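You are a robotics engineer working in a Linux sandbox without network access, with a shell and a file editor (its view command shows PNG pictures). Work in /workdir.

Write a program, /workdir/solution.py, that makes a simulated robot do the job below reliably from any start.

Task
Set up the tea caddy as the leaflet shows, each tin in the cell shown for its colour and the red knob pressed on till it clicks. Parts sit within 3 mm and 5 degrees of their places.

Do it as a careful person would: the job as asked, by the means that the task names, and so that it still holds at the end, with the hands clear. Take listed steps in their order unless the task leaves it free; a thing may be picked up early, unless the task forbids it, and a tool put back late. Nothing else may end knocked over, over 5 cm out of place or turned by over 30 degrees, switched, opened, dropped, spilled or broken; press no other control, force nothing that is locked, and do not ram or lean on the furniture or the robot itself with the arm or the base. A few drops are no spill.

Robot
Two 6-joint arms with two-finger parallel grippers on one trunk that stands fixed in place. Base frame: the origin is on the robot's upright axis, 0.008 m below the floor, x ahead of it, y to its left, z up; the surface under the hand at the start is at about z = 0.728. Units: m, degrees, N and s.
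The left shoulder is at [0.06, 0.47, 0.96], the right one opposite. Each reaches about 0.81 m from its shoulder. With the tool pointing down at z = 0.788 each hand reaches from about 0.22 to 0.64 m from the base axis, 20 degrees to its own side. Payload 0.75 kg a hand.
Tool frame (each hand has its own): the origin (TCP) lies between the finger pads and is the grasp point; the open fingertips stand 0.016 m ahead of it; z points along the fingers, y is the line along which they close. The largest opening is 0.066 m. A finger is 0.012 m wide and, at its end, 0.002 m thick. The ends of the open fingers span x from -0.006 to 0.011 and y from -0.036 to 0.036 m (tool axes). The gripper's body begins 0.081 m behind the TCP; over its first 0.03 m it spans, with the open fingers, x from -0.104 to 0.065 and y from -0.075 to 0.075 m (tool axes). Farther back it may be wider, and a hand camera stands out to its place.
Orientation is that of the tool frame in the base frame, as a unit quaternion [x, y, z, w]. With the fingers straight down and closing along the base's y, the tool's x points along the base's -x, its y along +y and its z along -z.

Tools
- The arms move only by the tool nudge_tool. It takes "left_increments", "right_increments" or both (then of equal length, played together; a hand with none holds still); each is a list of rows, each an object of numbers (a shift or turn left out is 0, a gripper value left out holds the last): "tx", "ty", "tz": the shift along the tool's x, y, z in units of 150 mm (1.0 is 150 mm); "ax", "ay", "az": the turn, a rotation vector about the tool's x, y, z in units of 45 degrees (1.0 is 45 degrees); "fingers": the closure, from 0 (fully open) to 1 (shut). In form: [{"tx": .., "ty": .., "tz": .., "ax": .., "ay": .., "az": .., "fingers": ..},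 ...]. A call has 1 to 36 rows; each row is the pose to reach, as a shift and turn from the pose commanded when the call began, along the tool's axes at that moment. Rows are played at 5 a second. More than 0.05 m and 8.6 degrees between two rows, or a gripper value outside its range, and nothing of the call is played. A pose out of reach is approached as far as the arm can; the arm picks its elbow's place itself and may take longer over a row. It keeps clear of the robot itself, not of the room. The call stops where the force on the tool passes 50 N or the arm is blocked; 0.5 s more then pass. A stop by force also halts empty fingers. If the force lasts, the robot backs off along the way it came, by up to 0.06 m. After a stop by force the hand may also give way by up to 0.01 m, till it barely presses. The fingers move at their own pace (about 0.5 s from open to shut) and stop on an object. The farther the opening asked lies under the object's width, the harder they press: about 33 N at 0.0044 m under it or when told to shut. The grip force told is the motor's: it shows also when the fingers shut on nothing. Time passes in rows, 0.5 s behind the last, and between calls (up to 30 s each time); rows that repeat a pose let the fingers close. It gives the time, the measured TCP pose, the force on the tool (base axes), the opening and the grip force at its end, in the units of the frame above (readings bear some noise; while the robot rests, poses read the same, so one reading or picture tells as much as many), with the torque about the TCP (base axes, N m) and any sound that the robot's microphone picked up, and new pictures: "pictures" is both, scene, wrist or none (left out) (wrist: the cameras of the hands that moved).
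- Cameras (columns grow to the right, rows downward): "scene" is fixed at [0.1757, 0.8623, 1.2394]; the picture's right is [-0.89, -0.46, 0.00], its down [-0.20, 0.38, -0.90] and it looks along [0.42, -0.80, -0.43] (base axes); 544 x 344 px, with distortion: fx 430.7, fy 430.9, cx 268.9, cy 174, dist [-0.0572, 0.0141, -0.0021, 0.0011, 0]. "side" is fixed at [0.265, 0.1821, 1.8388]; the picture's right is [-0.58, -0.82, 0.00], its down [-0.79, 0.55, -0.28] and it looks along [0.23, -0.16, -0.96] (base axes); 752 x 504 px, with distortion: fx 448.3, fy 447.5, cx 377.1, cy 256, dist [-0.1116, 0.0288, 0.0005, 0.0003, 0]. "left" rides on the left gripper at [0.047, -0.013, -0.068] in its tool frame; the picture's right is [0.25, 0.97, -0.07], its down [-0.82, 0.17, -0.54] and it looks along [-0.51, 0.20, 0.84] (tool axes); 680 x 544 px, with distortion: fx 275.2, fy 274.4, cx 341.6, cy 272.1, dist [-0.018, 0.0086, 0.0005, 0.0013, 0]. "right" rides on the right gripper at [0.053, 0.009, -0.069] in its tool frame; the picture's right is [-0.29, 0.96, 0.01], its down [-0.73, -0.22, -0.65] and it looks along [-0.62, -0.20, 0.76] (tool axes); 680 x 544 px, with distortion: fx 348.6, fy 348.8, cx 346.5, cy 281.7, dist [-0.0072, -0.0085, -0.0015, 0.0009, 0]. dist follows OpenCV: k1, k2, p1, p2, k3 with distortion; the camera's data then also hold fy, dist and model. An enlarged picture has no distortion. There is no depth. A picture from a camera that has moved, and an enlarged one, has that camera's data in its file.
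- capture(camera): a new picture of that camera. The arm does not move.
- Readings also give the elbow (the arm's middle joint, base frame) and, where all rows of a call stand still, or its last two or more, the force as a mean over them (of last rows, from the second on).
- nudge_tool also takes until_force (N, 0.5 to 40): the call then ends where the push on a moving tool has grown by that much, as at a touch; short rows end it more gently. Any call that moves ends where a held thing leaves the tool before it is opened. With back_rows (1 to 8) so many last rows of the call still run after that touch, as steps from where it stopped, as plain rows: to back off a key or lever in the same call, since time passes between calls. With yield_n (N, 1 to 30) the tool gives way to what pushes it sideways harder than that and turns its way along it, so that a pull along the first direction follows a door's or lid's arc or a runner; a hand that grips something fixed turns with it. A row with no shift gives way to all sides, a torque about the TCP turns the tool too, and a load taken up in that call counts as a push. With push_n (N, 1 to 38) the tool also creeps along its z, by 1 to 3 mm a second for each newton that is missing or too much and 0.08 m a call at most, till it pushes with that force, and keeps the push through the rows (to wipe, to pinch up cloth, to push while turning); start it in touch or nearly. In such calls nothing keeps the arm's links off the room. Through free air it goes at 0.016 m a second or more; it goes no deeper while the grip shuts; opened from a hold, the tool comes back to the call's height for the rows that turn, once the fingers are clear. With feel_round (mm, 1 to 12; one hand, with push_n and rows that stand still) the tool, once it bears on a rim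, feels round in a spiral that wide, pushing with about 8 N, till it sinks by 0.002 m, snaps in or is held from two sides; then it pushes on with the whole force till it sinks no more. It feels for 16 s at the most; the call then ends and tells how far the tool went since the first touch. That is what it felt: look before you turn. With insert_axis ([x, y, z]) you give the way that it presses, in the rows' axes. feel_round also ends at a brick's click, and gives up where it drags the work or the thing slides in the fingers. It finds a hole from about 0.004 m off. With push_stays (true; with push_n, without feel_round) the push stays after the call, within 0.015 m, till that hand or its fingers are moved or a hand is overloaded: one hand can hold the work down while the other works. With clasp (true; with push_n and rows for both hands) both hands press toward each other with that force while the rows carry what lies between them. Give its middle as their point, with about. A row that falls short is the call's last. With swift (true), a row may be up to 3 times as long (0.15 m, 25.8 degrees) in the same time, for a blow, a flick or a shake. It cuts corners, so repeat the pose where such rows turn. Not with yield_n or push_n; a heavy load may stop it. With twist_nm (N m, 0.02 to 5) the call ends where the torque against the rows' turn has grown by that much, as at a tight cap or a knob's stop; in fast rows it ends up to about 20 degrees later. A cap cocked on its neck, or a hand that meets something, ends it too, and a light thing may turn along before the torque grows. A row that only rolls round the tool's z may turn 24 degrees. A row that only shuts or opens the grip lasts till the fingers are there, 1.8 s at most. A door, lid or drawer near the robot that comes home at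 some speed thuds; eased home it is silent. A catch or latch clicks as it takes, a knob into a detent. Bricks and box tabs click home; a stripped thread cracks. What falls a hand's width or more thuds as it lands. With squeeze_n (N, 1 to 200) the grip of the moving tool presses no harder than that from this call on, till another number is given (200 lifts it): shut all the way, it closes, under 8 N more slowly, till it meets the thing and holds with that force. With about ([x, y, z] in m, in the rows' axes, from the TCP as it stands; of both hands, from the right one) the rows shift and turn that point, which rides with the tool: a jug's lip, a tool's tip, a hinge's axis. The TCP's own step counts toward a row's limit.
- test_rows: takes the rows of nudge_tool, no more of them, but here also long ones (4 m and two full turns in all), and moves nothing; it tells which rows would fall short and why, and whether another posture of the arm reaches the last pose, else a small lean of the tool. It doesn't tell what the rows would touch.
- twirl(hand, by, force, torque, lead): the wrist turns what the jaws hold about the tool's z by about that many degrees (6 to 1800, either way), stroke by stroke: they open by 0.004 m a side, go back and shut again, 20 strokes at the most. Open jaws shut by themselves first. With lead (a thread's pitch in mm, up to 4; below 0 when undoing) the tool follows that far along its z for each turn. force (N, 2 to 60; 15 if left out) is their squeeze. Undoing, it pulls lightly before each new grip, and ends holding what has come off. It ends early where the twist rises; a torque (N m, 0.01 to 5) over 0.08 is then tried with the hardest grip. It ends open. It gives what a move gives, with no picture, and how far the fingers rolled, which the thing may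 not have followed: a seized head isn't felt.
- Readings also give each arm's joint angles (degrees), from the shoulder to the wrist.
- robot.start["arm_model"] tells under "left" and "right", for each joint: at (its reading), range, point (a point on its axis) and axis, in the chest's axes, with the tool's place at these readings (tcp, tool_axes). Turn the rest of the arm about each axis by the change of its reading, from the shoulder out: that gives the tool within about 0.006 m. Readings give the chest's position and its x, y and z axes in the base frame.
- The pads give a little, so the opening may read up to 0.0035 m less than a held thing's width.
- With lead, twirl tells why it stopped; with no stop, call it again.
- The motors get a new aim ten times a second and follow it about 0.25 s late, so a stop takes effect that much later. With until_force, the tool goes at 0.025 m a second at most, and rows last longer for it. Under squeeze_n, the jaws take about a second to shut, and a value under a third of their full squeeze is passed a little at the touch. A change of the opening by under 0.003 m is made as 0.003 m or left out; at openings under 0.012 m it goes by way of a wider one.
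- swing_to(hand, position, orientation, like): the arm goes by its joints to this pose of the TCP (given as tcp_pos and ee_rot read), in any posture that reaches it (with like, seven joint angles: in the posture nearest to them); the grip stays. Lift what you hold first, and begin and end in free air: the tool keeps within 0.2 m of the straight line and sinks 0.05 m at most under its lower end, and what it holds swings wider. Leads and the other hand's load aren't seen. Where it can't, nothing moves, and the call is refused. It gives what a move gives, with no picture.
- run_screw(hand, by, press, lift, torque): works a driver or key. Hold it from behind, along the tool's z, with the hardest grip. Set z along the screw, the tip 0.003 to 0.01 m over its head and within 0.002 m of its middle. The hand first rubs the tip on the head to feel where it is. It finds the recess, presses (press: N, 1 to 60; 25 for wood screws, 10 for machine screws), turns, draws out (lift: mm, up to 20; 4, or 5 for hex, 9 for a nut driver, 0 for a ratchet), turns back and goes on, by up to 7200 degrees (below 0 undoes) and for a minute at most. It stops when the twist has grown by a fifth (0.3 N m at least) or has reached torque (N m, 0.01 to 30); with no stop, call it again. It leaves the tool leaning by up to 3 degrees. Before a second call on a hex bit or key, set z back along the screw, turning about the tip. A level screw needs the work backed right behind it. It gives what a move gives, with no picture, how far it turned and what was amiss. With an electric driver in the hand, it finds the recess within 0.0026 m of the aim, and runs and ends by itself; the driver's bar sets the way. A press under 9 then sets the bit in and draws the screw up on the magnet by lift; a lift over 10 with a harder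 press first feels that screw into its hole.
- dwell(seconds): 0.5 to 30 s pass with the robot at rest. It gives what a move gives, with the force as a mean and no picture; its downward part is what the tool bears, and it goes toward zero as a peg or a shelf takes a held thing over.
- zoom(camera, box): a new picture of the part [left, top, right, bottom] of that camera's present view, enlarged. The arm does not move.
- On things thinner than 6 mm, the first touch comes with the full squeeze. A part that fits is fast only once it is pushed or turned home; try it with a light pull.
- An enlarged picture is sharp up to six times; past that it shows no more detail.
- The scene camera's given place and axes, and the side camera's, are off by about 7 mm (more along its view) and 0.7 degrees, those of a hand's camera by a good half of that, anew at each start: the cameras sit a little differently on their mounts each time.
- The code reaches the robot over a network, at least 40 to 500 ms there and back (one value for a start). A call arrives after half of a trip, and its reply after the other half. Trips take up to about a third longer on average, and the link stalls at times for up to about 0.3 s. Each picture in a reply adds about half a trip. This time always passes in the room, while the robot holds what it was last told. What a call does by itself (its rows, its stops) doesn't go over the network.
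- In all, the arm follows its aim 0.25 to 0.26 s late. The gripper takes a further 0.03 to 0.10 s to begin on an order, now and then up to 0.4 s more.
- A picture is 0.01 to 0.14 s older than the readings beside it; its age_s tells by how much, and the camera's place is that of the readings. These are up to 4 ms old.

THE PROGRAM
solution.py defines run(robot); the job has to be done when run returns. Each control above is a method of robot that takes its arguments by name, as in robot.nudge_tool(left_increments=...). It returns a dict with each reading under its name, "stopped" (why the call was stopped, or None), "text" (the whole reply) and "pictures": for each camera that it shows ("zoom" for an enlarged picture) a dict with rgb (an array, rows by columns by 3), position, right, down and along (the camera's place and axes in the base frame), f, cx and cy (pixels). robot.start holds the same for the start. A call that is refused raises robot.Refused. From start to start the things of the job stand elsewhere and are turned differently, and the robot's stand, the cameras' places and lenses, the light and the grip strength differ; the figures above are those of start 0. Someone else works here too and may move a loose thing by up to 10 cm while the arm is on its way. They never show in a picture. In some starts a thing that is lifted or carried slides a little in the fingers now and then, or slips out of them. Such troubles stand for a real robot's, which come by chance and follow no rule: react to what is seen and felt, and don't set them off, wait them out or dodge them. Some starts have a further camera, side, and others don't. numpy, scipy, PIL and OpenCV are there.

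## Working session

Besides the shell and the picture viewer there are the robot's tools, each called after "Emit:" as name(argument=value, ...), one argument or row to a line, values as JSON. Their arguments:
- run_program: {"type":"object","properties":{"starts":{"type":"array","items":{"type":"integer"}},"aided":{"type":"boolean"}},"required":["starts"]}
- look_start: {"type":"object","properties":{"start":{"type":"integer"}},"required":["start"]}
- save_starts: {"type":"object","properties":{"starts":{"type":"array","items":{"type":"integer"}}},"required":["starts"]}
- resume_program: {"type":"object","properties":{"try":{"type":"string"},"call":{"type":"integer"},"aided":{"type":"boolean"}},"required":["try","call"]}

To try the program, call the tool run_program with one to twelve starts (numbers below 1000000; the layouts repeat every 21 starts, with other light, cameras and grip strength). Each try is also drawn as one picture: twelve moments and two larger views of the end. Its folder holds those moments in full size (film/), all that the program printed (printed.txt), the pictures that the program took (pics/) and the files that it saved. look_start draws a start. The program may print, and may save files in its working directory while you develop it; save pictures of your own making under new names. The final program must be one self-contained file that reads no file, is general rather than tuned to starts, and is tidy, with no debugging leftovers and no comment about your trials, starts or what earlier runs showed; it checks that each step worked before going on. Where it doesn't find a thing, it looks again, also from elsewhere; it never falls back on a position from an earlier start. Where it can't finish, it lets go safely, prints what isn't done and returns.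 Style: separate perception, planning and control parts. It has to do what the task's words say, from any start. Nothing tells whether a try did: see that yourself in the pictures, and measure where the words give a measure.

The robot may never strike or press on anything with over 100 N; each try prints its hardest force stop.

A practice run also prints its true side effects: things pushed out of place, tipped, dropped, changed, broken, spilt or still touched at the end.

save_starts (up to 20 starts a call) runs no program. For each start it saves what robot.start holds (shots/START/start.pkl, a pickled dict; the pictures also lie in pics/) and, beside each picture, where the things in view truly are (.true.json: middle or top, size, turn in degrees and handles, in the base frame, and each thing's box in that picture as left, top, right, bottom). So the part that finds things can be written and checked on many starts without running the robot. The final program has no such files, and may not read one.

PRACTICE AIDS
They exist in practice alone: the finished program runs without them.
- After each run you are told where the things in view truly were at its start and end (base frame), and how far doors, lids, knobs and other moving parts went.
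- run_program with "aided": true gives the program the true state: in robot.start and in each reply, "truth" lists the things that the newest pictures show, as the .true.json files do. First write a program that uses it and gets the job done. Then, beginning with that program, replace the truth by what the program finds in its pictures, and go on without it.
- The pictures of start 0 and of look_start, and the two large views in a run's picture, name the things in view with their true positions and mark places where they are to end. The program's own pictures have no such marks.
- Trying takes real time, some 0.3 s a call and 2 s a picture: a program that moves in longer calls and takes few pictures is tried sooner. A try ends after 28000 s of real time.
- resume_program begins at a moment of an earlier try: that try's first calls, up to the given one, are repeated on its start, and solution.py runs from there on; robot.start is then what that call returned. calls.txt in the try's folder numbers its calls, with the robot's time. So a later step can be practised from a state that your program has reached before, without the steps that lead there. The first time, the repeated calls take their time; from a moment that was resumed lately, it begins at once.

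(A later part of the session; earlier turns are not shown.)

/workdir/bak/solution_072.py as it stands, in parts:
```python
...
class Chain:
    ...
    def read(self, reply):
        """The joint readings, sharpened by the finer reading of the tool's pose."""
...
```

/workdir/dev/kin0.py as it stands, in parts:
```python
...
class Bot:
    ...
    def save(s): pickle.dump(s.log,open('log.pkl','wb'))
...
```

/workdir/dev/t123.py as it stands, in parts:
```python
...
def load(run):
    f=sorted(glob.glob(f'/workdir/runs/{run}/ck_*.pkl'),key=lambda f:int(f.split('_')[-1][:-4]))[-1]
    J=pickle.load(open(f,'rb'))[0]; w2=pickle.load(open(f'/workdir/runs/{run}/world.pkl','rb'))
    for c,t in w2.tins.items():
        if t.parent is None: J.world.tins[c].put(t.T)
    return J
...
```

Emit:
run_program(
  starts=[446,447,448,449,450,451,452,453,454,461,466,484],
)

```text
start 446: the program ran to its end; ended at 1018 s after 723 calls; force stops 0; side effects: none; picture: runs/074_start446/film.png
truly, at the start (base frame, m): tea caddy middle [0.595, 0.037, 0.805], turned -85.0 degrees; short divider middle [0.477, 0.41, 0.756], turned -97.0 degrees; short divider middle [0.516, 0.405, 0.756], turned -97.0 degrees; short divider middle [0.556, 0.395, 0.756], turned -96.0 degrees; long divider middle [0.596, 0.392, 0.756], turned -98.0 degrees; tea menu card middle [0.636, 0.39, 0.792], turned -97.0 degrees; assam tea tin middle [0.576, -0.336, 0.768], turned -106.0 degrees; green tea tin middle [0.69, -0.16, 0.768], turned -83.0 degrees; chamomile tea tin middle [0.703, -0.347, 0.768], turned -98.0 degrees; mint tea tin middle [0.605, -0.151, 0.768], turned -124.0 degrees; rooibos tea tin middle [0.52, -0.19, 0.768], turned -90.0 degrees; berry tea tin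 middle [0.47, -0.251, 0.768], turned -32.0 degrees; jasmine tea tin middle [0.385, -0.266, 0.768], turned -161.0 degrees; chai tea tin middle [0.542, -0.263, 0.768], turned -109.0 degrees; caddy handle middle [0.432, 0.097, 0.75], turned -2.0 degrees; handle knob middle [0.397, -0.116, 0.736], turned -109.0 degrees
truly, at the end (base frame, m): tea caddy middle [0.289, 0.022, 0.805], turned -90.0 degrees; short divider middle [0.284, -0.043, 0.756], turned -180.0 degrees; short divider middle [0.283, 0.022, 0.756], turned 0.0 degrees; short divider middle [0.284, 0.088, 0.756], turned 0.0 degrees; long divider middle [0.283, 0.023, 0.756], turned 90.0 degrees; tea menu card middle [0.36, 0.021, 0.814], turned -90.0 degrees; assam tea tin middle [0.252, 0.121, 0.777], turned -62.0 degrees; green tea tin middle [0.251, 0.056, 0.777], turned -39.0 degrees; chamomile tea tin middle [0.251, -0.009, 0.777], turned -158.0 degrees; mint tea tin middle [0.251, -0.076, 0.777], turned 146.0 degrees; rooibos tea tin middle [0.316, 0.12, 0.777], turned -59.0 degrees; berry tea tin middle [0.316, 0.056, 0.777], turned -32.0 degrees; jasmine tea tin middle [0.317, -0.011, 0.777], turned -161.0 degrees; chai tea tin middle [0.317, -0.076, 0.777], turned 131.0 degrees; caddy handle middle [0.283, 0.019, 0.86], turned -180.0 degrees; handle knob middle [0.283, 0.182, 0.86], turned -180.0 degrees
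Trouble: the red tin isn't where it was expected.
The caddy is set up, and the knob has clicked.

start 447: the program ran to its end; ended at 1336 s after 825 calls; force stops 0; side effects: none; picture: runs/074_start447/film.png
truly, at the start (base frame, m): tea caddy middle [0.565, -0.02, 0.805], turned -99.0 degrees; short divider middle [0.404, 0.379, 0.759], turned -117.0 degrees; short divider middle [0.439, 0.362, 0.759], turned -117.0 degrees; short divider middle [0.473, 0.344, 0.759], turned -117.0 degrees; long divider middle [0.508, 0.327, 0.759], turned -117.0 degrees; tea menu card middle [0.542, 0.31, 0.793], turned -117.0 degrees; assam tea tin middle [0.347, -0.175, 0.771], turned -133.0 degrees; green tea tin middle [0.63, -0.3, 0.771], turned -49.0 degrees; chamomile tea tin middle [0.712, -0.195, 0.771], turned -31.0 degrees; mint tea tin middle [0.525, -0.331, 0.771], turned -112.0 degrees; rooibos tea tin middle [0.649, -0.236, 0.771], turned -80.0 degrees; berry tea tin middle [0.613, -0.376, 0.771], turned -86.0 degrees; jasmine tea tin middle [0.454, -0.314, 0.771], turned -98.0 degrees; chai tea tin middle [0.724, -0.335, 0.771], turned -79.0 degrees; caddy handle middle [0.432, 0.038, 0.753], turned -7.0 degrees; handle knob middle [0.398, -0.194, 0.74], turned -94.0 degrees
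truly, at the end (base frame, m): tea caddy middle [0.288, 0.022, 0.805], turned -89.0 degrees; short divider middle [0.283, -0.041, 0.759], turned 1.0 degrees; short divider middle [0.283, 0.022, 0.759], turned -179.0 degrees; short divider middle [0.281, 0.085, 0.759], turned 1.0 degrees; long divider middle [0.282, 0.021, 0.759], turned -89.0 degrees; tea menu card middle [0.356, 0.023, 0.814], turned -89.0 degrees; assam tea tin middle [0.25, 0.115, 0.778], turned 62.0 degrees; green tea tin middle [0.251, 0.053, 0.778], turned -18.0 degrees; chamomile tea tin middle [0.253, -0.009, 0.778], turned 119.0 degrees; mint tea tin middle [0.253, -0.074, 0.778], turned -171.0 degrees; rooibos tea tin middle [0.313, 0.116, 0.778], turned -95.0 degrees; berry tea tin middle [0.313, 0.053, 0.778], turned -70.0 degrees; jasmine tea tin middle [0.315, -0.008, 0.778], turned -83.0 degrees; chai tea tin middle [0.315, -0.071, 0.778], turned -138.0 degrees; caddy handle middle [0.282, 0.019, 0.859], turned -179.0 degrees; handle knob middle [0.279, 0.175, 0.859], turned 1.0 degrees
Trouble: the short divider has swivelled in the fingers.
Trouble: stopped in row 6 (right hand): the held thing left the tool; the commanded pose is now the measured one.
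The caddy is set up, and the knob has clicked.

start 448: the program ran to its end; ended at 1251 s after 788 calls; force stops 0; side effects: none; picture: runs/074_start448/film.png
truly, at the start (base frame, m): tea caddy middle [0.582, 0.062, 0.786], turned -76.0 degrees; short divider middle [0.405, 0.376, 0.741], turned -101.0 degrees; short divider middle [0.441, 0.369, 0.741], turned -101.0 degrees; short divider middle [0.477, 0.358, 0.741], turned -102.0 degrees; long divider middle [0.514, 0.354, 0.741], turned -101.0 degrees; tea menu card middle [0.55, 0.347, 0.774], turned -101.0 degrees; assam tea tin middle [0.546, -0.196, 0.752], turned -123.0 degrees; green tea tin middle [0.58, -0.391, 0.752], turned -59.0 degrees; chamomile tea tin middle [0.682, -0.277, 0.752], turned -85.0 degrees; mint tea tin middle [0.638, -0.408, 0.752], turned -60.0 degrees; rooibos tea tin middle [0.585, -0.303, 0.752], turned -97.0 degrees; berry tea tin middle [0.365, -0.263, 0.752], turned -41.0 degrees; jasmine tea tin middle [0.633, -0.198, 0.752], turned -125.0 degrees; chai tea tin middle [0.493, -0.287, 0.752], turned -93.0 degrees; caddy handle middle [0.405, 0.023, 0.735], turned 176.0 degrees; handle knob middle [0.428, -0.155, 0.723], turned -73.0 degrees
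truly, at the end (base frame, m): tea caddy middle [0.277, 0.018, 0.786], turned -90.0 degrees; short divider middle [0.272, -0.042, 0.741], turned 180.0 degrees; short divider middle [0.272, 0.018, 0.741], turned 180.0 degrees; short divider middle [0.272, 0.078, 0.741], turned 180.0 degrees; long divider middle [0.272, 0.018, 0.741], turned -90.0 degrees; tea menu card middle [0.34, 0.018, 0.794], turned -90.0 degrees; assam tea tin middle [0.241, 0.108, 0.76], turned 61.0 degrees; green tea tin middle [0.242, 0.048, 0.76], turned -29.0 degrees; chamomile tea tin middle [0.242, -0.012, 0.76], turned 165.0 degrees; mint tea tin middle [0.242, -0.073, 0.76], turned -104.0 degrees; rooibos tea tin middle [0.302, 0.108, 0.76], turned -52.0 degrees; berry tea tin middle [0.303, 0.048, 0.76], turned 138.0 degrees; jasmine tea tin middle [0.302, -0.013, 0.76], turned -110.0 degrees; chai tea tin middle [0.302, -0.073, 0.76], turned 146.0 degrees; caddy handle middle [0.271, 0.015, 0.837], turned 180.0 degrees; handle knob middle [0.271, 0.166, 0.837], turned 0.0 degrees
Trouble: the short divider has swivelled in the fingers.
Trouble: the red tin isn't where it was expected.
The caddy is set up, and the knob has clicked.

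start 449: the program ran to its end; ended at 1294 s after 815 calls; force stops 0; side effects: none; picture: runs/074_start449/film.png
truly, at the start (base frame, m): tea caddy middle [0.622, 0.097, 0.792], turned -103.0 degrees; short divider middle [0.49, 0.427, 0.742], turned -106.0 degrees; short divider middle [0.53, 0.42, 0.742], turned -106.0 degrees; short divider middle [0.57, 0.409, 0.742], turned -106.0 degrees; long divider middle [0.609, 0.397, 0.742], turned -106.0 degrees; tea menu card middle [0.648, 0.386, 0.779], turned -106.0 degrees; assam tea tin middle [0.635, -0.176, 0.755], turned -114.0 degrees; green tea tin middle [0.561, -0.371, 0.755], turned -126.0 degrees; chamomile tea tin middle [0.431, -0.365, 0.755], turned -81.0 degrees; mint tea tin middle [0.433, -0.249, 0.755], turned -101.0 degrees; rooibos tea tin middle [0.725, -0.152, 0.755], turned -72.0 degrees; berry tea tin middle [0.737, -0.247, 0.755], turned -76.0 degrees; jasmine tea tin middle [0.549, -0.249, 0.755], turned -123.0 degrees; chai tea tin middle [0.624, -0.247, 0.755], turned -89.0 degrees; caddy handle middle [0.468, 0.136, 0.736], turned 177.0 degrees; handle knob middle [0.57, -0.154, 0.722], turned -85.0 degrees
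truly, at the end (base frame, m): tea caddy middle [0.305, 0.022, 0.792], turned -90.0 degrees; short divider middle [0.299, -0.045, 0.742], turned 0.0 degrees; short divider middle [0.299, 0.022, 0.742], turned 180.0 degrees; short divider middle [0.3, 0.088, 0.742], turned 180.0 degrees; long divider middle [0.3, 0.021, 0.742], turned -90.0 degrees; tea menu card middle [0.375, 0.021, 0.801], turned -90.0 degrees; assam tea tin middle [0.268, 0.121, 0.763], turned -54.0 degrees; green tea tin middle [0.267, 0.055, 0.763], turned -97.0 degrees; chamomile tea tin middle [0.267, -0.011, 0.763], turned -52.0 degrees; mint tea tin middle [0.265, -0.077, 0.763], turned -176.0 degrees; rooibos tea tin middle [0.334, 0.121, 0.763], turned -103.0 degrees; berry tea tin middle [0.332, 0.055, 0.763], turned -62.0 degrees; jasmine tea tin middle [0.332, -0.011, 0.763], turned -123.0 degrees; chai tea tin middle [0.333, -0.078, 0.763], turned 91.0 degrees; caddy handle middle [0.299, 0.019, 0.849], turned 180.0 degrees; handle knob middle [0.3, 0.185, 0.849], turned 0.0 degrees
Trouble: the red tin isn't where it was expected.
The caddy is set up, and the knob has clicked.

start 450: the program ran to its end; ended at 1187 s after 841 calls; force stops 0; side effects: none; picture: runs/074_start450/film.png
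truly, at the start (base frame, m): tea caddy middle [0.579, -0.058, 0.797], turned -88.0 degrees; short divider middle [0.513, 0.28, 0.746], turned -74.0 degrees; short divider middle [0.553, 0.292, 0.746], turned -74.0 degrees; short divider middle [0.594, 0.303, 0.746], turned -74.0 degrees; long divider middle [0.634, 0.315, 0.746], turned -74.0 degrees; tea menu card middle [0.675, 0.327, 0.783], turned -74.0 degrees; assam tea tin middle [0.403, -0.461, 0.759], turned -131.0 degrees; green tea tin middle [0.664, -0.379, 0.759], turned -148.0 degrees; chamomile tea tin middle [0.36, -0.304, 0.759], turned -60.0 degrees; mint tea tin middle [0.569, -0.261, 0.759], turned -103.0 degrees; rooibos tea tin middle [0.444, -0.201, 0.759], turned -94.0 degrees; berry tea tin middle [0.487, -0.465, 0.759], turned -81.0 degrees; jasmine tea tin middle [0.72, -0.225, 0.759], turned -110.0 degrees; chai tea tin middle [0.52, -0.361, 0.759], turned -109.0 degrees; caddy handle middle [0.418, 0.016, 0.739], turned -168.0 degrees; handle knob middle [0.434, -0.285, 0.725], turned -94.0 degrees
truly, at the end (base frame, m): tea caddy middle [0.278, 0.02, 0.797], turned -91.0 degrees; short divider middle [0.271, -0.049, 0.746], turned 179.0 degrees; short divider middle [0.272, 0.02, 0.746], turned -1.0 degrees; short divider middle [0.273, 0.088, 0.746], turned 179.0 degrees; long divider middle [0.271, 0.019, 0.746], turned 89.0 degrees; tea menu card middle [0.352, 0.017, 0.806], turned -91.0 degrees; assam tea tin middle [0.24, 0.122, 0.767], turned -87.0 degrees; green tea tin middle [0.238, 0.055, 0.767], turned -30.0 degrees; chamomile tea tin middle [0.238, -0.014, 0.767], turned -45.0 degrees; mint tea tin middle [0.237, -0.083, 0.767], turned -163.0 degrees; rooibos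 tea tin middle [0.307, 0.121, 0.767], turned 56.0 degrees; berry tea tin middle [0.308, 0.054, 0.767], turned -50.0 degrees; jasmine tea tin middle [0.307, -0.015, 0.767], turned -109.0 degrees; chai tea tin middle [0.305, -0.084, 0.767], turned 146.0 degrees; caddy handle middle [0.271, 0.016, 0.855], turned 179.0 degrees; handle knob middle [0.273, 0.187, 0.855], turned 179.0 degrees
The caddy is set up, and the knob has clicked.

start 451: the program ran to its end; ended at 1576 s after 898 calls; force stops 0; side effects: none; picture: runs/074_start451/film.png
truly, at the start (base frame, m): tea caddy middle [0.558, 0.011, 0.8], turned -119.0 degrees; short divider middle [0.395, 0.334, 0.752], turned -83.0 degrees; short divider middle [0.434, 0.339, 0.752], turned -83.0 degrees; short divider middle [0.472, 0.344, 0.752], turned -83.0 degrees; long divider middle [0.511, 0.349, 0.752], turned -83.0 degrees; tea menu card middle [0.55, 0.354, 0.787], turned -83.0 degrees; assam tea tin middle [0.67, -0.401, 0.765], turned -102.0 degrees; green tea tin middle [0.499, -0.416, 0.765], turned -111.0 degrees; chamomile tea tin middle [0.515, -0.206, 0.765], turned -66.0 degrees; mint tea tin middle [0.392, -0.436, 0.765], turned -91.0 degrees; rooibos tea tin middle [0.341, -0.201, 0.765], turned -129.0 degrees; berry tea tin middle [0.509, -0.309, 0.765], turned -57.0 degrees; jasmine tea tin middle [0.656, -0.235, 0.765], turned -112.0 degrees; chai tea tin middle [0.601, -0.322, 0.765], turned -68.0 degrees; caddy handle middle [0.412, 0.067, 0.746], turned 164.0 degrees; handle knob middle [0.423, -0.188, 0.733], turned -114.0 degrees
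truly, at the end (base frame, m): tea caddy middle [0.278, 0.021, 0.8], turned -91.0 degrees; short divider middle [0.271, -0.043, 0.752], turned 179.0 degrees; short divider middle [0.272, 0.021, 0.752], turned -1.0 degrees; short divider middle [0.273, 0.084, 0.752], turned -1.0 degrees; long divider middle [0.272, 0.021, 0.752], turned 89.0 degrees; tea menu card middle [0.347, 0.019, 0.808], turned -91.0 degrees; assam tea tin middle [0.241, 0.115, 0.772], turned -42.0 degrees; green tea tin middle [0.241, 0.052, 0.772], turned -65.0 degrees; chamomile tea tin middle [0.241, -0.009, 0.772], turned -51.0 degrees; mint tea tin middle [0.239, -0.074, 0.772], turned -136.0 degrees; rooibos tea tin middle [0.304, 0.115, 0.772], turned -160.0 degrees; berry tea tin middle [0.304, 0.052, 0.772], turned -43.0 degrees; jasmine tea tin middle [0.304, -0.011, 0.772], turned -81.0 degrees; chai tea tin middle [0.303, -0.075, 0.772], turned -173.0 degrees; caddy handle middle [0.271, 0.017, 0.854], turned 179.0 degrees; handle knob middle [0.274, 0.176, 0.854], turned 179.0 degrees
The caddy is set up, and the knob has clicked.

start 452: the program ran to its end; ended at 738 s after 397 calls; force stops 0; side effects: none; picture: runs/074_start452/film.png
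truly, at the start (base frame, m): tea caddy middle [0.617, 0.07, 0.802], turned -84.0 degrees; short divider middle [0.451, 0.394, 0.751], turned -63.0 degrees; short divider middle [0.488, 0.413, 0.751], turned -63.0 degrees; short divider middle [0.526, 0.433, 0.751], turned -63.0 degrees; long divider middle [0.564, 0.452, 0.751], turned -63.0 degrees; tea menu card middle [0.601, 0.472, 0.788], turned -63.0 degrees; assam tea tin middle [0.447, -0.298, 0.764], turned -131.0 degrees; green tea tin middle [0.653, -0.339, 0.764], turned -111.0 degrees; chamomile tea tin middle [0.753, -0.227, 0.764], turned -58.0 degrees; mint tea tin middle [0.379, -0.19, 0.764], turned -98.0 degrees; rooibos tea tin middle [0.585, -0.221, 0.764], turned -52.0 degrees; berry tea tin middle [0.693, -0.133, 0.764], turned -88.0 degrees; jasmine tea tin middle [0.662, -0.246, 0.764], turned -100.0 degrees; chai tea tin middle [0.544, -0.128, 0.764], turned -79.0 degrees; caddy handle middle [0.43, 0.054, 0.744], turned -159.0 degrees; handle knob middle [0.464, -0.196, 0.73], turned -116.0 degrees
truly, at the end (base frame, m): tea caddy middle [0.28, 0.016, 0.802], turned -91.0 degrees; short divider middle [0.273, -0.052, 0.751], turned 179.0 degrees; short divider middle [0.274, 0.017, 0.751], turned -1.0 degrees; short divider middle [0.275, 0.085, 0.751], turned -1.0 degrees; long divider middle [0.274, 0.016, 0.751], turned -91.0 degrees; tea menu card middle [0.354, 0.014, 0.812], turned -91.0 degrees; assam tea tin middle [0.447, -0.298, 0.764], turned -131.0 degrees; green tea tin middle [0.653, -0.339, 0.764], turned -111.0 degrees; chamomile tea tin middle [0.753, -0.227, 0.764], turned -58.0 degrees; mint tea tin middle [0.334, -0.227, 0.764], turned -98.0 degrees; rooibos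 tea tin middle [0.311, 0.12, 0.772], turned -36.0 degrees; berry tea tin middle [0.728, -0.092, 0.764], turned -87.0 degrees; jasmine tea tin middle [0.662, -0.246, 0.764], turned -100.0 degrees; chai tea tin middle [0.544, -0.128, 0.764], turned -79.0 degrees; caddy handle middle [0.43, 0.054, 0.744], turned -159.0 degrees; handle knob middle [0.464, -0.196, 0.73], turned -116.0 degrees
Trouble: the purple tin isn't where it was expected.
Trouble: the hands can't get at the purple tin.
Trouble: the hands can't get at the purple tin.
Trouble: the hands can't get at the purple tin.
Trouble: the hands can't get at the purple tin.
Trouble: the hands can't get at the purple tin.
Trouble: the hands can't get at the purple tin.
Trouble: the hands can't get at the purple tin.
Trouble: the hands can't get at the purple tin.
Trouble: the hands can't get at the purple tin.
Stopped because the hands can't get at the purple tin. Not done: stand the purple tin in its cell, stand the white tin in its cell, stand the black tin in its cell, stand the red tin in its cell, stand the green tin in its cell, stand the yellow tin in its cell, stand the teal tin in its cell, centre the tins, thread the rod, press on the knob, check the tins, take the hands away.

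start 453: the program ran to its end; ended at 1302 s after 937 calls; force stops 0; side effects: none; picture: runs/074_start453/film.png
truly, at the start (base frame, m): tea caddy middle [0.597, -0.041, 0.808], turned -93.0 degrees; short divider middle [0.448, 0.277, 0.756], turned -79.0 degrees; short divider middle [0.49, 0.285, 0.756], turned -79.0 degrees; short divider middle [0.532, 0.293, 0.756], turned -79.0 degrees; long divider middle [0.574, 0.3, 0.756], turned -79.0 degrees; tea menu card middle [0.616, 0.308, 0.794], turned -79.0 degrees; assam tea tin middle [0.501, -0.354, 0.77], turned -121.0 degrees; green tea tin middle [0.492, -0.47, 0.77], turned -83.0 degrees; chamomile tea tin middle [0.487, -0.268, 0.77], turned -84.0 degrees; mint tea tin middle [0.698, -0.383, 0.77], turned -106.0 degrees; rooibos tea tin middle [0.299, -0.291, 0.77], turned -77.0 degrees; berry tea tin middle [0.627, -0.272, 0.77], turned -113.0 degrees; jasmine tea tin middle [0.408, -0.341, 0.77], turned -135.0 degrees; chai tea tin middle [0.738, -0.315, 0.77], turned -96.0 degrees; caddy handle middle [0.418, 0.001, 0.75], turned 171.0 degrees; handle knob middle [0.428, -0.228, 0.736], turned -87.0 degrees
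truly, at the end (base frame, m): tea caddy middle [0.287, 0.021, 0.808], turned -91.0 degrees; short divider middle [0.279, -0.049, 0.756], turned 179.0 degrees; short divider middle [0.28, 0.021, 0.756], turned -1.0 degrees; short divider middle [0.281, 0.09, 0.756], turned -1.0 degrees; long divider middle [0.28, 0.021, 0.756], turned -91.0 degrees; tea menu card middle [0.363, 0.018, 0.818], turned -91.0 degrees; assam tea tin middle [0.247, 0.127, 0.778], turned -61.0 degrees; green tea tin middle [0.248, 0.057, 0.778], turned -22.0 degrees; chamomile tea tin middle [0.246, -0.014, 0.778], turned -70.0 degrees; mint tea tin middle [0.245, -0.082, 0.778], turned 160.0 degrees; rooibos tea tin middle [0.318, 0.124, 0.778], turned 119.0 degrees; berry tea tin middle [0.318, 0.054, 0.778], turned 53.0 degrees; jasmine tea tin middle [0.315, -0.013, 0.778], turned -116.0 degrees; chai tea tin middle [0.314, -0.085, 0.778], turned 39.0 degrees; caddy handle middle [0.28, 0.017, 0.868], turned 179.0 degrees; handle knob middle [0.282, 0.191, 0.868], turned -1.0 degrees
Trouble: stopped in row 7 (right hand): the held thing left the tool; the commanded pose is now the measured one.
The caddy is set up, and the knob has clicked.

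start 454: the program ran to its end; ended at 1244 s after 916 calls; force stops 0; side effects: none; picture: runs/074_start454/film.png
truly, at the start (base frame, m): tea caddy middle [0.585, -0.05, 0.79], turned -116.0 degrees; short divider middle [0.475, 0.318, 0.741], turned -104.0 degrees; short divider middle [0.514, 0.308, 0.741], turned -104.0 degrees; short divider middle [0.553, 0.299, 0.741], turned -104.0 degrees; long divider middle [0.592, 0.289, 0.741], turned -104.0 degrees; tea menu card middle [0.631, 0.279, 0.776], turned -104.0 degrees; assam tea tin middle [0.52, -0.409, 0.753], turned -142.0 degrees; green tea tin middle [0.703, -0.281, 0.753], turned -81.0 degrees; chamomile tea tin middle [0.344, -0.242, 0.753], turned -92.0 degrees; mint tea tin middle [0.636, -0.251, 0.753], turned -83.0 degrees; rooibos tea tin middle [0.537, -0.326, 0.753], turned -81.0 degrees; berry tea tin middle [0.396, -0.426, 0.753], turned -92.0 degrees; jasmine tea tin middle [0.596, -0.451, 0.753], turned -107.0 degrees; chai tea tin middle [0.698, -0.354, 0.753], turned -107.0 degrees; caddy handle middle [0.452, 0.005, 0.735], turned 165.0 degrees; handle knob middle [0.543, -0.263, 0.721], turned -74.0 degrees
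truly, at the end (base frame, m): tea caddy middle [0.296, 0.018, 0.79], turned -90.0 degrees; short divider middle [0.289, -0.047, 0.741], turned 180.0 degrees; short divider middle [0.29, 0.018, 0.741], turned 0.0 degrees; short divider middle [0.29, 0.084, 0.741], turned 0.0 degrees; long divider middle [0.29, 0.019, 0.741], turned 90.0 degrees; tea menu card middle [0.367, 0.018, 0.799], turned -90.0 degrees; assam tea tin middle [0.259, 0.117, 0.761], turned -99.0 degrees; green tea tin middle [0.259, 0.052, 0.761], turned -140.0 degrees; chamomile tea tin middle [0.258, -0.014, 0.761], turned -92.0 degrees; mint tea tin middle [0.257, -0.081, 0.761], turned -158.0 degrees; rooibos tea tin middle [0.324, 0.116, 0.761], turned -21.0 degrees; berry tea tin middle [0.323, 0.051, 0.761], turned 103.0 degrees; jasmine tea tin middle [0.323, -0.015, 0.761], turned -77.0 degrees; chai tea tin middle [0.321, -0.081, 0.761], turned 118.0 degrees; caddy handle middle [0.289, 0.015, 0.845], turned 180.0 degrees; handle knob middle [0.29, 0.179, 0.845], turned 0.0 degrees
Trouble: the right hand can't reach its place.
The caddy is set up, and the knob has clicked.

start 461: the program ran to its end; ended at 1672 s after 1067 calls; force stops 0; side effects: none; picture: runs/074_start461/film.png
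truly, at the start (base frame, m): tea caddy middle [0.616, 0.053, 0.8], turned -84.0 degrees; short divider middle [0.398, 0.317, 0.754], turned -80.0 degrees; short divider middle [0.433, 0.335, 0.754], turned -80.0 degrees; short divider middle [0.47, 0.341, 0.754], turned -80.0 degrees; long divider middle [0.508, 0.348, 0.754], turned -80.0 degrees; tea menu card middle [0.545, 0.355, 0.788], turned -80.0 degrees; assam tea tin middle [0.548, -0.279, 0.766], turned -106.0 degrees; green tea tin middle [0.692, -0.267, 0.766], turned -131.0 degrees; chamomile tea tin middle [0.535, -0.206, 0.766], turned -28.0 degrees; mint tea tin middle [0.374, -0.205, 0.766], turned -103.0 degrees; rooibos tea tin middle [0.721, -0.211, 0.766], turned -67.0 degrees; berry tea tin middle [0.598, -0.341, 0.766], turned -80.0 degrees; jasmine tea tin middle [0.404, -0.305, 0.766], turned -80.0 degrees; chai tea tin middle [0.732, -0.313, 0.766], turned -89.0 degrees; caddy handle middle [0.432, 0.048, 0.748], turned -170.0 degrees; handle knob middle [0.438, -0.226, 0.735], turned -67.0 degrees
truly, at the end (base frame, m): tea caddy middle [0.282, 0.021, 0.8], turned -89.0 degrees; short divider middle [0.278, -0.041, 0.754], turned -179.0 degrees; short divider middle [0.277, 0.021, 0.754], turned 1.0 degrees; short divider middle [0.276, 0.082, 0.754], turned 1.0 degrees; long divider middle [0.277, 0.021, 0.754], turned -89.0 degrees; tea menu card middle [0.349, 0.022, 0.809], turned -89.0 degrees; assam tea tin middle [0.245, 0.113, 0.773], turned 165.0 degrees; green tea tin middle [0.246, 0.051, 0.773], turned -74.0 degrees; chamomile tea tin middle [0.248, -0.009, 0.773], turned -13.0 degrees; mint tea tin middle [0.248, -0.073, 0.773], turned 168.0 degrees; rooibos tea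 tin middle [0.307, 0.113, 0.773], turned -80.0 degrees; berry tea tin middle [0.309, 0.053, 0.773], turned -47.0 degrees; jasmine tea tin middle [0.308, -0.01, 0.773], turned 100.0 degrees; chai tea tin middle [0.308, -0.071, 0.773], turned -75.0 degrees; caddy handle middle [0.276, 0.017, 0.853], turned -179.0 degrees; handle knob middle [0.274, 0.172, 0.853], turned -179.0 degrees
The caddy is set up, and the knob has clicked.

start 466: the program ran to its end; ended at 1315 s after 964 calls; force stops 0; side effects: none; picture: runs/074_start466/film.png
truly, at the start (base frame, m): tea caddy middle [0.621, 0.12, 0.812], turned -84.0 degrees; short divider middle [0.427, 0.394, 0.761], turned -72.0 degrees; short divider middle [0.467, 0.406, 0.761], turned -72.0 degrees; short divider middle [0.507, 0.419, 0.761], turned -72.0 degrees; long divider middle [0.547, 0.432, 0.761], turned -72.0 degrees; tea menu card middle [0.587, 0.445, 0.799], turned -72.0 degrees; assam tea tin middle [0.576, -0.214, 0.774], turned -131.0 degrees; green tea tin middle [0.718, -0.123, 0.774], turned -73.0 degrees; chamomile tea tin middle [0.652, -0.341, 0.774], turned -43.0 degrees; mint tea tin middle [0.612, -0.104, 0.774], turned -100.0 degrees; rooibos tea tin middle [0.672, -0.252, 0.774], turned -87.0 degrees; berry tea tin middle [0.494, -0.326, 0.774], turned -74.0 degrees; jasmine tea tin middle [0.423, -0.168, 0.774], turned -101.0 degrees; chai tea tin middle [0.751, -0.238, 0.774], turned -110.0 degrees; caddy handle middle [0.478, 0.102, 0.755], turned -1.0 degrees; handle knob middle [0.366, 0.022, 0.741], turned -112.0 degrees
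truly, at the end (base frame, m): tea caddy middle [0.299, 0.023, 0.812], turned -90.0 degrees; short divider middle [0.293, -0.045, 0.761], turned -180.0 degrees; short divider middle [0.293, 0.023, 0.761], turned 0.0 degrees; short divider middle [0.293, 0.091, 0.761], turned 0.0 degrees; long divider middle [0.293, 0.023, 0.761], turned -90.0 degrees; tea menu card middle [0.372, 0.022, 0.822], turned -90.0 degrees; assam tea tin middle [0.26, 0.126, 0.783], turned -100.0 degrees; green tea tin middle [0.26, 0.057, 0.783], turned -117.0 degrees; chamomile tea tin middle [0.26, -0.011, 0.783], turned 3.0 degrees; mint tea tin middle [0.26, -0.08, 0.783], turned -151.0 degrees; rooibos tea tin middle [0.327, 0.125, 0.783], turned -56.0 degrees; berry tea tin middle [0.328, 0.055, 0.783], turned -133.0 degrees; jasmine tea tin middle [0.329, -0.01, 0.783], turned -115.0 degrees; chai tea tin middle [0.327, -0.08, 0.783], turned 41.0 degrees; caddy handle middle [0.293, 0.019, 0.87], turned 0.0 degrees; handle knob middle [0.293, 0.19, 0.87], turned 0.0 degrees
Trouble: stopped in row 1 (right hand): the held thing left the tool; the commanded pose is now the measured one.
Trouble: the teal tin isn't where it was expected.
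The caddy is set up, and the knob has clicked.

start 484: the program ran to its end; ended at 1321 s after 956 calls; force stops 0; side effects: none; picture: runs/074_start484/film.png
truly, at the start (base frame, m): tea caddy middle [0.593, 0.037, 0.805], turned -91.0 degrees; short divider middle [0.523, 0.42, 0.754], turned -117.0 degrees; short divider middle [0.561, 0.4, 0.754], turned -117.0 degrees; short divider middle [0.599, 0.381, 0.754], turned -117.0 degrees; long divider middle [0.637, 0.362, 0.754], turned -117.0 degrees; tea menu card middle [0.674, 0.342, 0.791], turned -117.0 degrees; assam tea tin middle [0.357, -0.154, 0.767], turned -141.0 degrees; green tea tin middle [0.743, -0.331, 0.767], turned -86.0 degrees; chamomile tea tin middle [0.618, -0.352, 0.767], turned -73.0 degrees; mint tea tin middle [0.415, -0.393, 0.767], turned -149.0 degrees; rooibos tea tin middle [0.672, -0.25, 0.767], turned -117.0 degrees; berry tea tin middle [0.578, -0.204, 0.767], turned -79.0 degrees; jasmine tea tin middle [0.587, -0.277, 0.767], turned -167.0 degrees; chai tea tin middle [0.717, -0.165, 0.767], turned -96.0 degrees; caddy handle middle [0.435, 0.049, 0.747], turned 11.0 degrees; handle knob middle [0.492, -0.157, 0.733], turned -127.0 degrees
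truly, at the end (base frame, m): tea caddy middle [0.289, 0.019, 0.805], turned -91.0 degrees; short divider middle [0.282, -0.05, 0.754], turned -1.0 degrees; short divider middle [0.283, 0.019, 0.754], turned 179.0 degrees; short divider middle [0.285, 0.088, 0.754], turned -1.0 degrees; long divider middle [0.283, 0.019, 0.754], turned -91.0 degrees; tea menu card middle [0.364, 0.018, 0.815], turned -91.0 degrees; assam tea tin middle [0.251, 0.123, 0.775], turned -175.0 degrees; green tea tin middle [0.249, 0.054, 0.775], turned -12.0 degrees; chamomile tea tin middle [0.249, -0.015, 0.775], turned -28.0 degrees; mint tea tin middle [0.248, -0.084, 0.775], turned 150.0 degrees; rooibos tea tin middle [0.319, 0.122, 0.775], turned -87.0 degrees; berry tea tin middle [0.318, 0.053, 0.775], turned -110.0 degrees; jasmine tea tin middle [0.318, -0.016, 0.775], turned -155.0 degrees; chai tea tin middle [0.317, -0.084, 0.775], turned 38.0 degrees; caddy handle middle [0.282, 0.015, 0.864], turned -1.0 degrees; handle knob middle [0.285, 0.188, 0.864], turned -1.0 degrees
Trouble: stopped in row 6 (left hand): the held thing left the tool; the commanded pose is now the measured one.
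Trouble: the red tin isn't where it was expected.
Trouble: stopped in row 7 (right hand): the held thing left the tool; the commanded pose is now the measured one.
The caddy is set up, and the knob has clicked.
```

```bash
cd /workdir && python3 - <<'EOF'
s=open('dev/m071.py').read(); a=s.index('D={'); b=s.index('for k,s')
D='''D={446:"289 22 284 -43 283 22 284 88 283 23 360 21 252 121 251 56 251 -9 251 -76 316 120 316 56 317 -11 317 -76 283 19 283 182",
447:"288 22 283 -41 283 22 281 85 282 21 356 23 250 115 251 53 253 -9 253 -74 313 116 313 53 315 -8 315 -71 282 19 279 175",
448:"277 18 272 -42 272 18 272 78 272 18 340 18 241 108 242 48 242 -12 242 -73 302 108 303 48 302 -13 302 -73 271 15 271 166",
449:"305 22 299 -45 299 22 300 88 300 21 375 21 268 121 267 55 267 -11 265 -77 334 121 332 55 332 -11 333 -78 299 19 300 185",
450:"278 20 271 -49 272 20 273 88 271 19 352 17 240 122 238 55 238 -14 237 -83 307 121 308 54 307 -15 305 -84 271 16 273 187",
451:"278 21 271 -43 272 21 273 84 272 21 347 19 241 115 241 52 241 -9 239 -74 304 115 304 52 304 -11 303 -75 271 17 274 176",
453:"287 21 279 -49 280 21 281 90 280 21 363 18 247 127 248 57 246 -14 245 -82 318 124 318 54 315 -13 314 -85 280 17 282 191",
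454:"296 18 289 -47 290 18 290 84 290 19 367 18 259 117 259 52 258 -14 257 -81 324 116 323 51 323 -15 321 -81 289 15 290 179",
461:"282 21 278 -41 277 21 276 82 277 21 349 22 245 113 246 51 248 -9 248 -73 307 113 309 53 308 -10 308 -71 276 17 274 172",
466:"299 23 293 -45 293 23 293 91 293 23 372 22 260 126 260 57 260 -11 260 -80 327 125 328 55 329 -10 327 -80 293 19 293 190",
484:"289 19 282 -50 283 19 285 88 283 19 364 18 251 123 249 54 249 -15 248 -84 319 122 318 53 318 -16 317 -84 282 15 285 188"}
'''
open('dev/m074.py','w').write(s[:a]+D+s[b:])
EOF
python3 dev/m074.py; cp bak/solution_072.py bak/solution_074.py; for r in 047 054 060 062 065 066 071 074; do echo "$r: $(grep -ho "the [a-z ]* isn't where" runs/${r}_*/printed.txt | sort | uniq -c | sed "s/isn't where//; s/the //" | tr -s ' \n' ' ')"; done
python3 - <<'EOF'
from PIL import Image
import glob
W=Image.new('RGB',(1920,1500))
for i,s in enumerate((446,448,449,484,452)):
    F=sorted(glob.glob(f'/workdir/runs/074_start{s}/film/*.png')); print(s,[f.split('_')[-1][:-4] for f in F],Image.open(F[0]).size)
EOF
```

```text
446 scale 1.008 tins [1.3 0.8 1.3 0.3 0.8 0.8 1.1 0.8] card [-0.1 -1.5] handle y -3.5 knob -0.8
447 scale 0.969 tins [1.1 0.9 2.1 0.9 1.2 0.8 1.4 1.2] card [ 0.1 -0.1] handle y -2.7 knob -1.4
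448 scale 0.923 tins [0.8 0.1 0.1 1.  0.2 1.1 1.1 1.1] card [-2.2 -0.2] handle y -3.0 knob 1.0
449 scale 1.023 tins [1.2 0.5 1.1 1.2 0.6 1.1 1.1 1. ] card [-2.3 -0. ] handle y -2.5 knob -0.2
450 scale 1.054 tins [1.5 0.9 1.  0.7 0.9 1.7 1.4 0.4] card [ 0.2 -1.6] handle y -3.5 knob -0.2
451 scale 0.977 tins [1.7 1.  1.9 0.3 1.4 0.3 0.9 0.8] card [ 0.8 -0.5] handle y -3.8 knob 0.3
453 scale 1.069 tins [1.6 2.5 1.3 1.5 1.9 3.  1.6 1.3] card [ 1.8 -1.6] handle y -3.8 knob 0.3
454 scale 1.008 tins [1.5 1.9 1.2 1.5 1.1 0.3 0.9 1.4] card [ 0.7 -0.1] handle y -3.5 knob 0.3
461 scale 0.946 tins [0.6 0.2 1.9 1.1 0.9 2.  0.6 1.2] card [0.1 0.1] handle y -3.7 knob 1.3
466 scale 1.046 tins [1.3 1.  1.  1.5 0.1 2.2 2.3 1. ] card [-0.5 -0.9] handle y -4.0 knob 1.0
484 scale 1.062 tins [0.6 0.3 0.8 0.9 0.4 0.3 0.8 1.4] card [0.1 0.3] handle y -4.0 knob 0.5
047:  1 caddy 1 green tin 1 knob 3 rack 1 red tin 
054:  1 black tin 7 caddy 1 orange tin 1 purple tin 1 red tin 1 white tin 
060:  1 black tin 1 caddy 1 orange tin 2 purple tin 1 red tin 1 teal tin 
062:  2 black tin 11 caddy 2 knob 
065:  2 caddy 2 orange tin 1 purple tin 
066:  1 black tin 1 knob 1 purple tin 2 red tin 1 white tin 
071:  1 caddy 1 rod 
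074:  1 purple tin 4 red tin 1 teal tin 
446 ['0s', '30s', '101s', '131s', '189s', '236s', '332s', '410s', '575s', '710s', '924s', '1018s'] (640, 400)
448 ['0s', '34s', '99s', '139s', '203s', '285s', '446s', '619s', '815s', '953s', '1116s', '1251s'] (640, 400)
449 ['0s', '36s', '104s', '153s', '223s', '314s', '432s', '602s', '824s', '964s', '1127s', '1294s'] (640, 400)
484 ['0s', '39s', '101s', '159s', '228s', '322s', '444s', '607s', '805s', '994s', '1162s', '1321s'] (640, 400)
452 ['0s', '26s', '59s', '114s', '143s', '182s', '245s', '302s', '374s', '461s', '609s', '738s'] (640, 400)
```

```bash
cd /workdir && python3 - <<'EOF'
import re
for st in (446,448,449,484,452,466,454):
    L=[l.split() for l in open(f'runs/074_start{st}/calls.txt')]; s=''.join(l[3][0] for l in L)
    print(st,[(m.start(),float(L[m.start()][1])) for m in re.finditer(r'(n+c){5,}',s) if m.start()>50])
EOF
```

```text
446 [(59, 117.5), (410, 580.1)]
448 [(396, 640.7)]
449 [(442, 710.4)]
484 [(63, 119.6), (118, 197.3), (585, 797.6), (668, 931.1)]
452 [(61, 135.1), (314, 545.5)]
466 [(88, 150.1), (519, 713.5), (712, 991.8)]
454 [(457, 650.6)]
```

```bash
cd /workdir && python3 - <<'EOF'
import glob,json,numpy as np,re
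from PIL import Image,ImageDraw
W=Image.new('RGB',(5*380,4*304))
for r,(st,k) in enumerate(((446,410),(448,396),(449,442),(484,585))):
    L=[l.split() for l in open(f'runs/074_start{st}/calls.txt')]; n=int(L[k][0]); print(st,n,''.join(l[3][0] for l in L[k-25:k+40]))
    F=sorted(glob.glob(f'runs/074_start{st}/pics/*_right.json'),key=lambda f:int(f.split('/')[-1].split('_')[0]))
    A=sorted({int(f.split('/')[-1].split('_')[0]) for f in glob.glob(f'runs/074_start{st}/pics/*.json')})[1:]
    C=[int(l[0]) for l in L if l[3] in('capture','zoom')]; m=dict(zip(A,C)); print(len(A),len(C))
    sel=[f for f in F if n-6<=m.get(int(f.split('/')[-1].split('_')[0]),0)][:8]
    for i,f in enumerate(sel):
        d=json.load(open(f)); print('  ',f.split('/')[-1],np.round(np.array(d['position'])*1000).astype(int),np.round(d['along'],2))
        if i<5: im=Image.open(f[:-4]+'png').resize((380,304)); ImageDraw.Draw(im).text((4,4),f'{st} '+f.split('/')[-1],fill='yellow'); W.paste(im,(i*380,r*304))
W.save('v/a.png')
EOF
```

```text
446 411 nnnnnnnccznnnccznnnnsnccznncnncncncncncnnnnccznnnnnnnccznnnnsnccz
255 255
   448_right.json [337 -36 935] [-0.29 -0.57 -0.77]
   453_right.json [ 502 -348  900] [ 0.85 -0.03 -0.53]
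   456_right.json [ 420 -338 1094] [ 0.62 -0.16 -0.76]
   458_right.json [ 501 -481 1094] [ 0.36  0.27 -0.89]
   460_right.json [ 503 -200 1091] [ 0.24 -0.62 -0.74]
   462_right.json [ 532 -402  896] [ 0.85 -0.03 -0.53]
   465_right.json [ 532 -402  854] [ 0.85 -0.03 -0.53]
   470_right.json [204  54 965] [ 0.61  0.58 -0.54]
448 397 cnnnnnnccznnnccznnnnsnccznncnncncncncnncnnnnnccznnnnnccznnnnnnnnn
275 275
   438_right.json [312 -27 912] [-0.15 -0.54 -0.83]
   443_right.json [ 487 -222  888] [ 0.68  0.2  -0.7 ]
   447_right.json [ 402 -248 1073] [ 0.6   0.23 -0.77]
   449_right.json [ 520 -349 1068] [ 0.21  0.54 -0.82]
   451_right.json [ 423  -93 1067] [ 0.33 -0.26 -0.91]
   453_right.json [ 497 -276  907] [ 0.33 -0.   -0.95]
   456_right.json [ 495 -277  865] [ 0.32 -0.   -0.95]
   463_right.json [269 114 967] [-0.33 -0.04 -0.94]
449 443 nnnnnccznnnnnnccznnnsnccznncnncncncncncnnnnnnnccznnnnccznnnnnsncc
262 262
   485_right.json [247  29 888] [ 0.87  0.34 -0.36]
   490_right.json [ 485 -266  902] [ 0.71  0.24 -0.66]
   493_right.json [ 481 -228 1086] [ 0.65  0.18 -0.73]
   495_right.json [ 610 -344 1082] [ 0.2   0.39 -0.9 ]
   497_right.json [ 508  -72 1087] [ 0.45 -0.45 -0.77]
   499_right.json [ 482 -265  899] [ 0.7   0.25 -0.67]
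   501_right.json [ 482 -265  856] [ 0.7   0.25 -0.67]
   510_right.json [263 -27 968] [ 0.68  0.25 -0.69]
484 586 nncncncnnnnnnccznnnnsnccznncnncncncncnncnnnnnccznnnccznnnnnsncczn
318 318
   631_right.json [331 -44 928] [-0.15 -0.68 -0.71]
   637_right.json [ 352 -279  898] [ 0.54  0.67 -0.51]
   640_right.json [ 321 -358 1080] [ 0.18  0.68 -0.71]
   642_right.json [ 245 -219 1080] [ 0.38  0.21 -0.9 ]
   644_right.json [ 479 -360 1076] [-0.28  0.67 -0.69]
   646_right.json [ 308 -255  899] [ 0.33  0.79 -0.52]
   649_right.json [ 310 -253  855] [ 0.33  0.79 -0.51]
   655_right.json [206  60 968] [ 0.59  0.63 -0.5 ]
```

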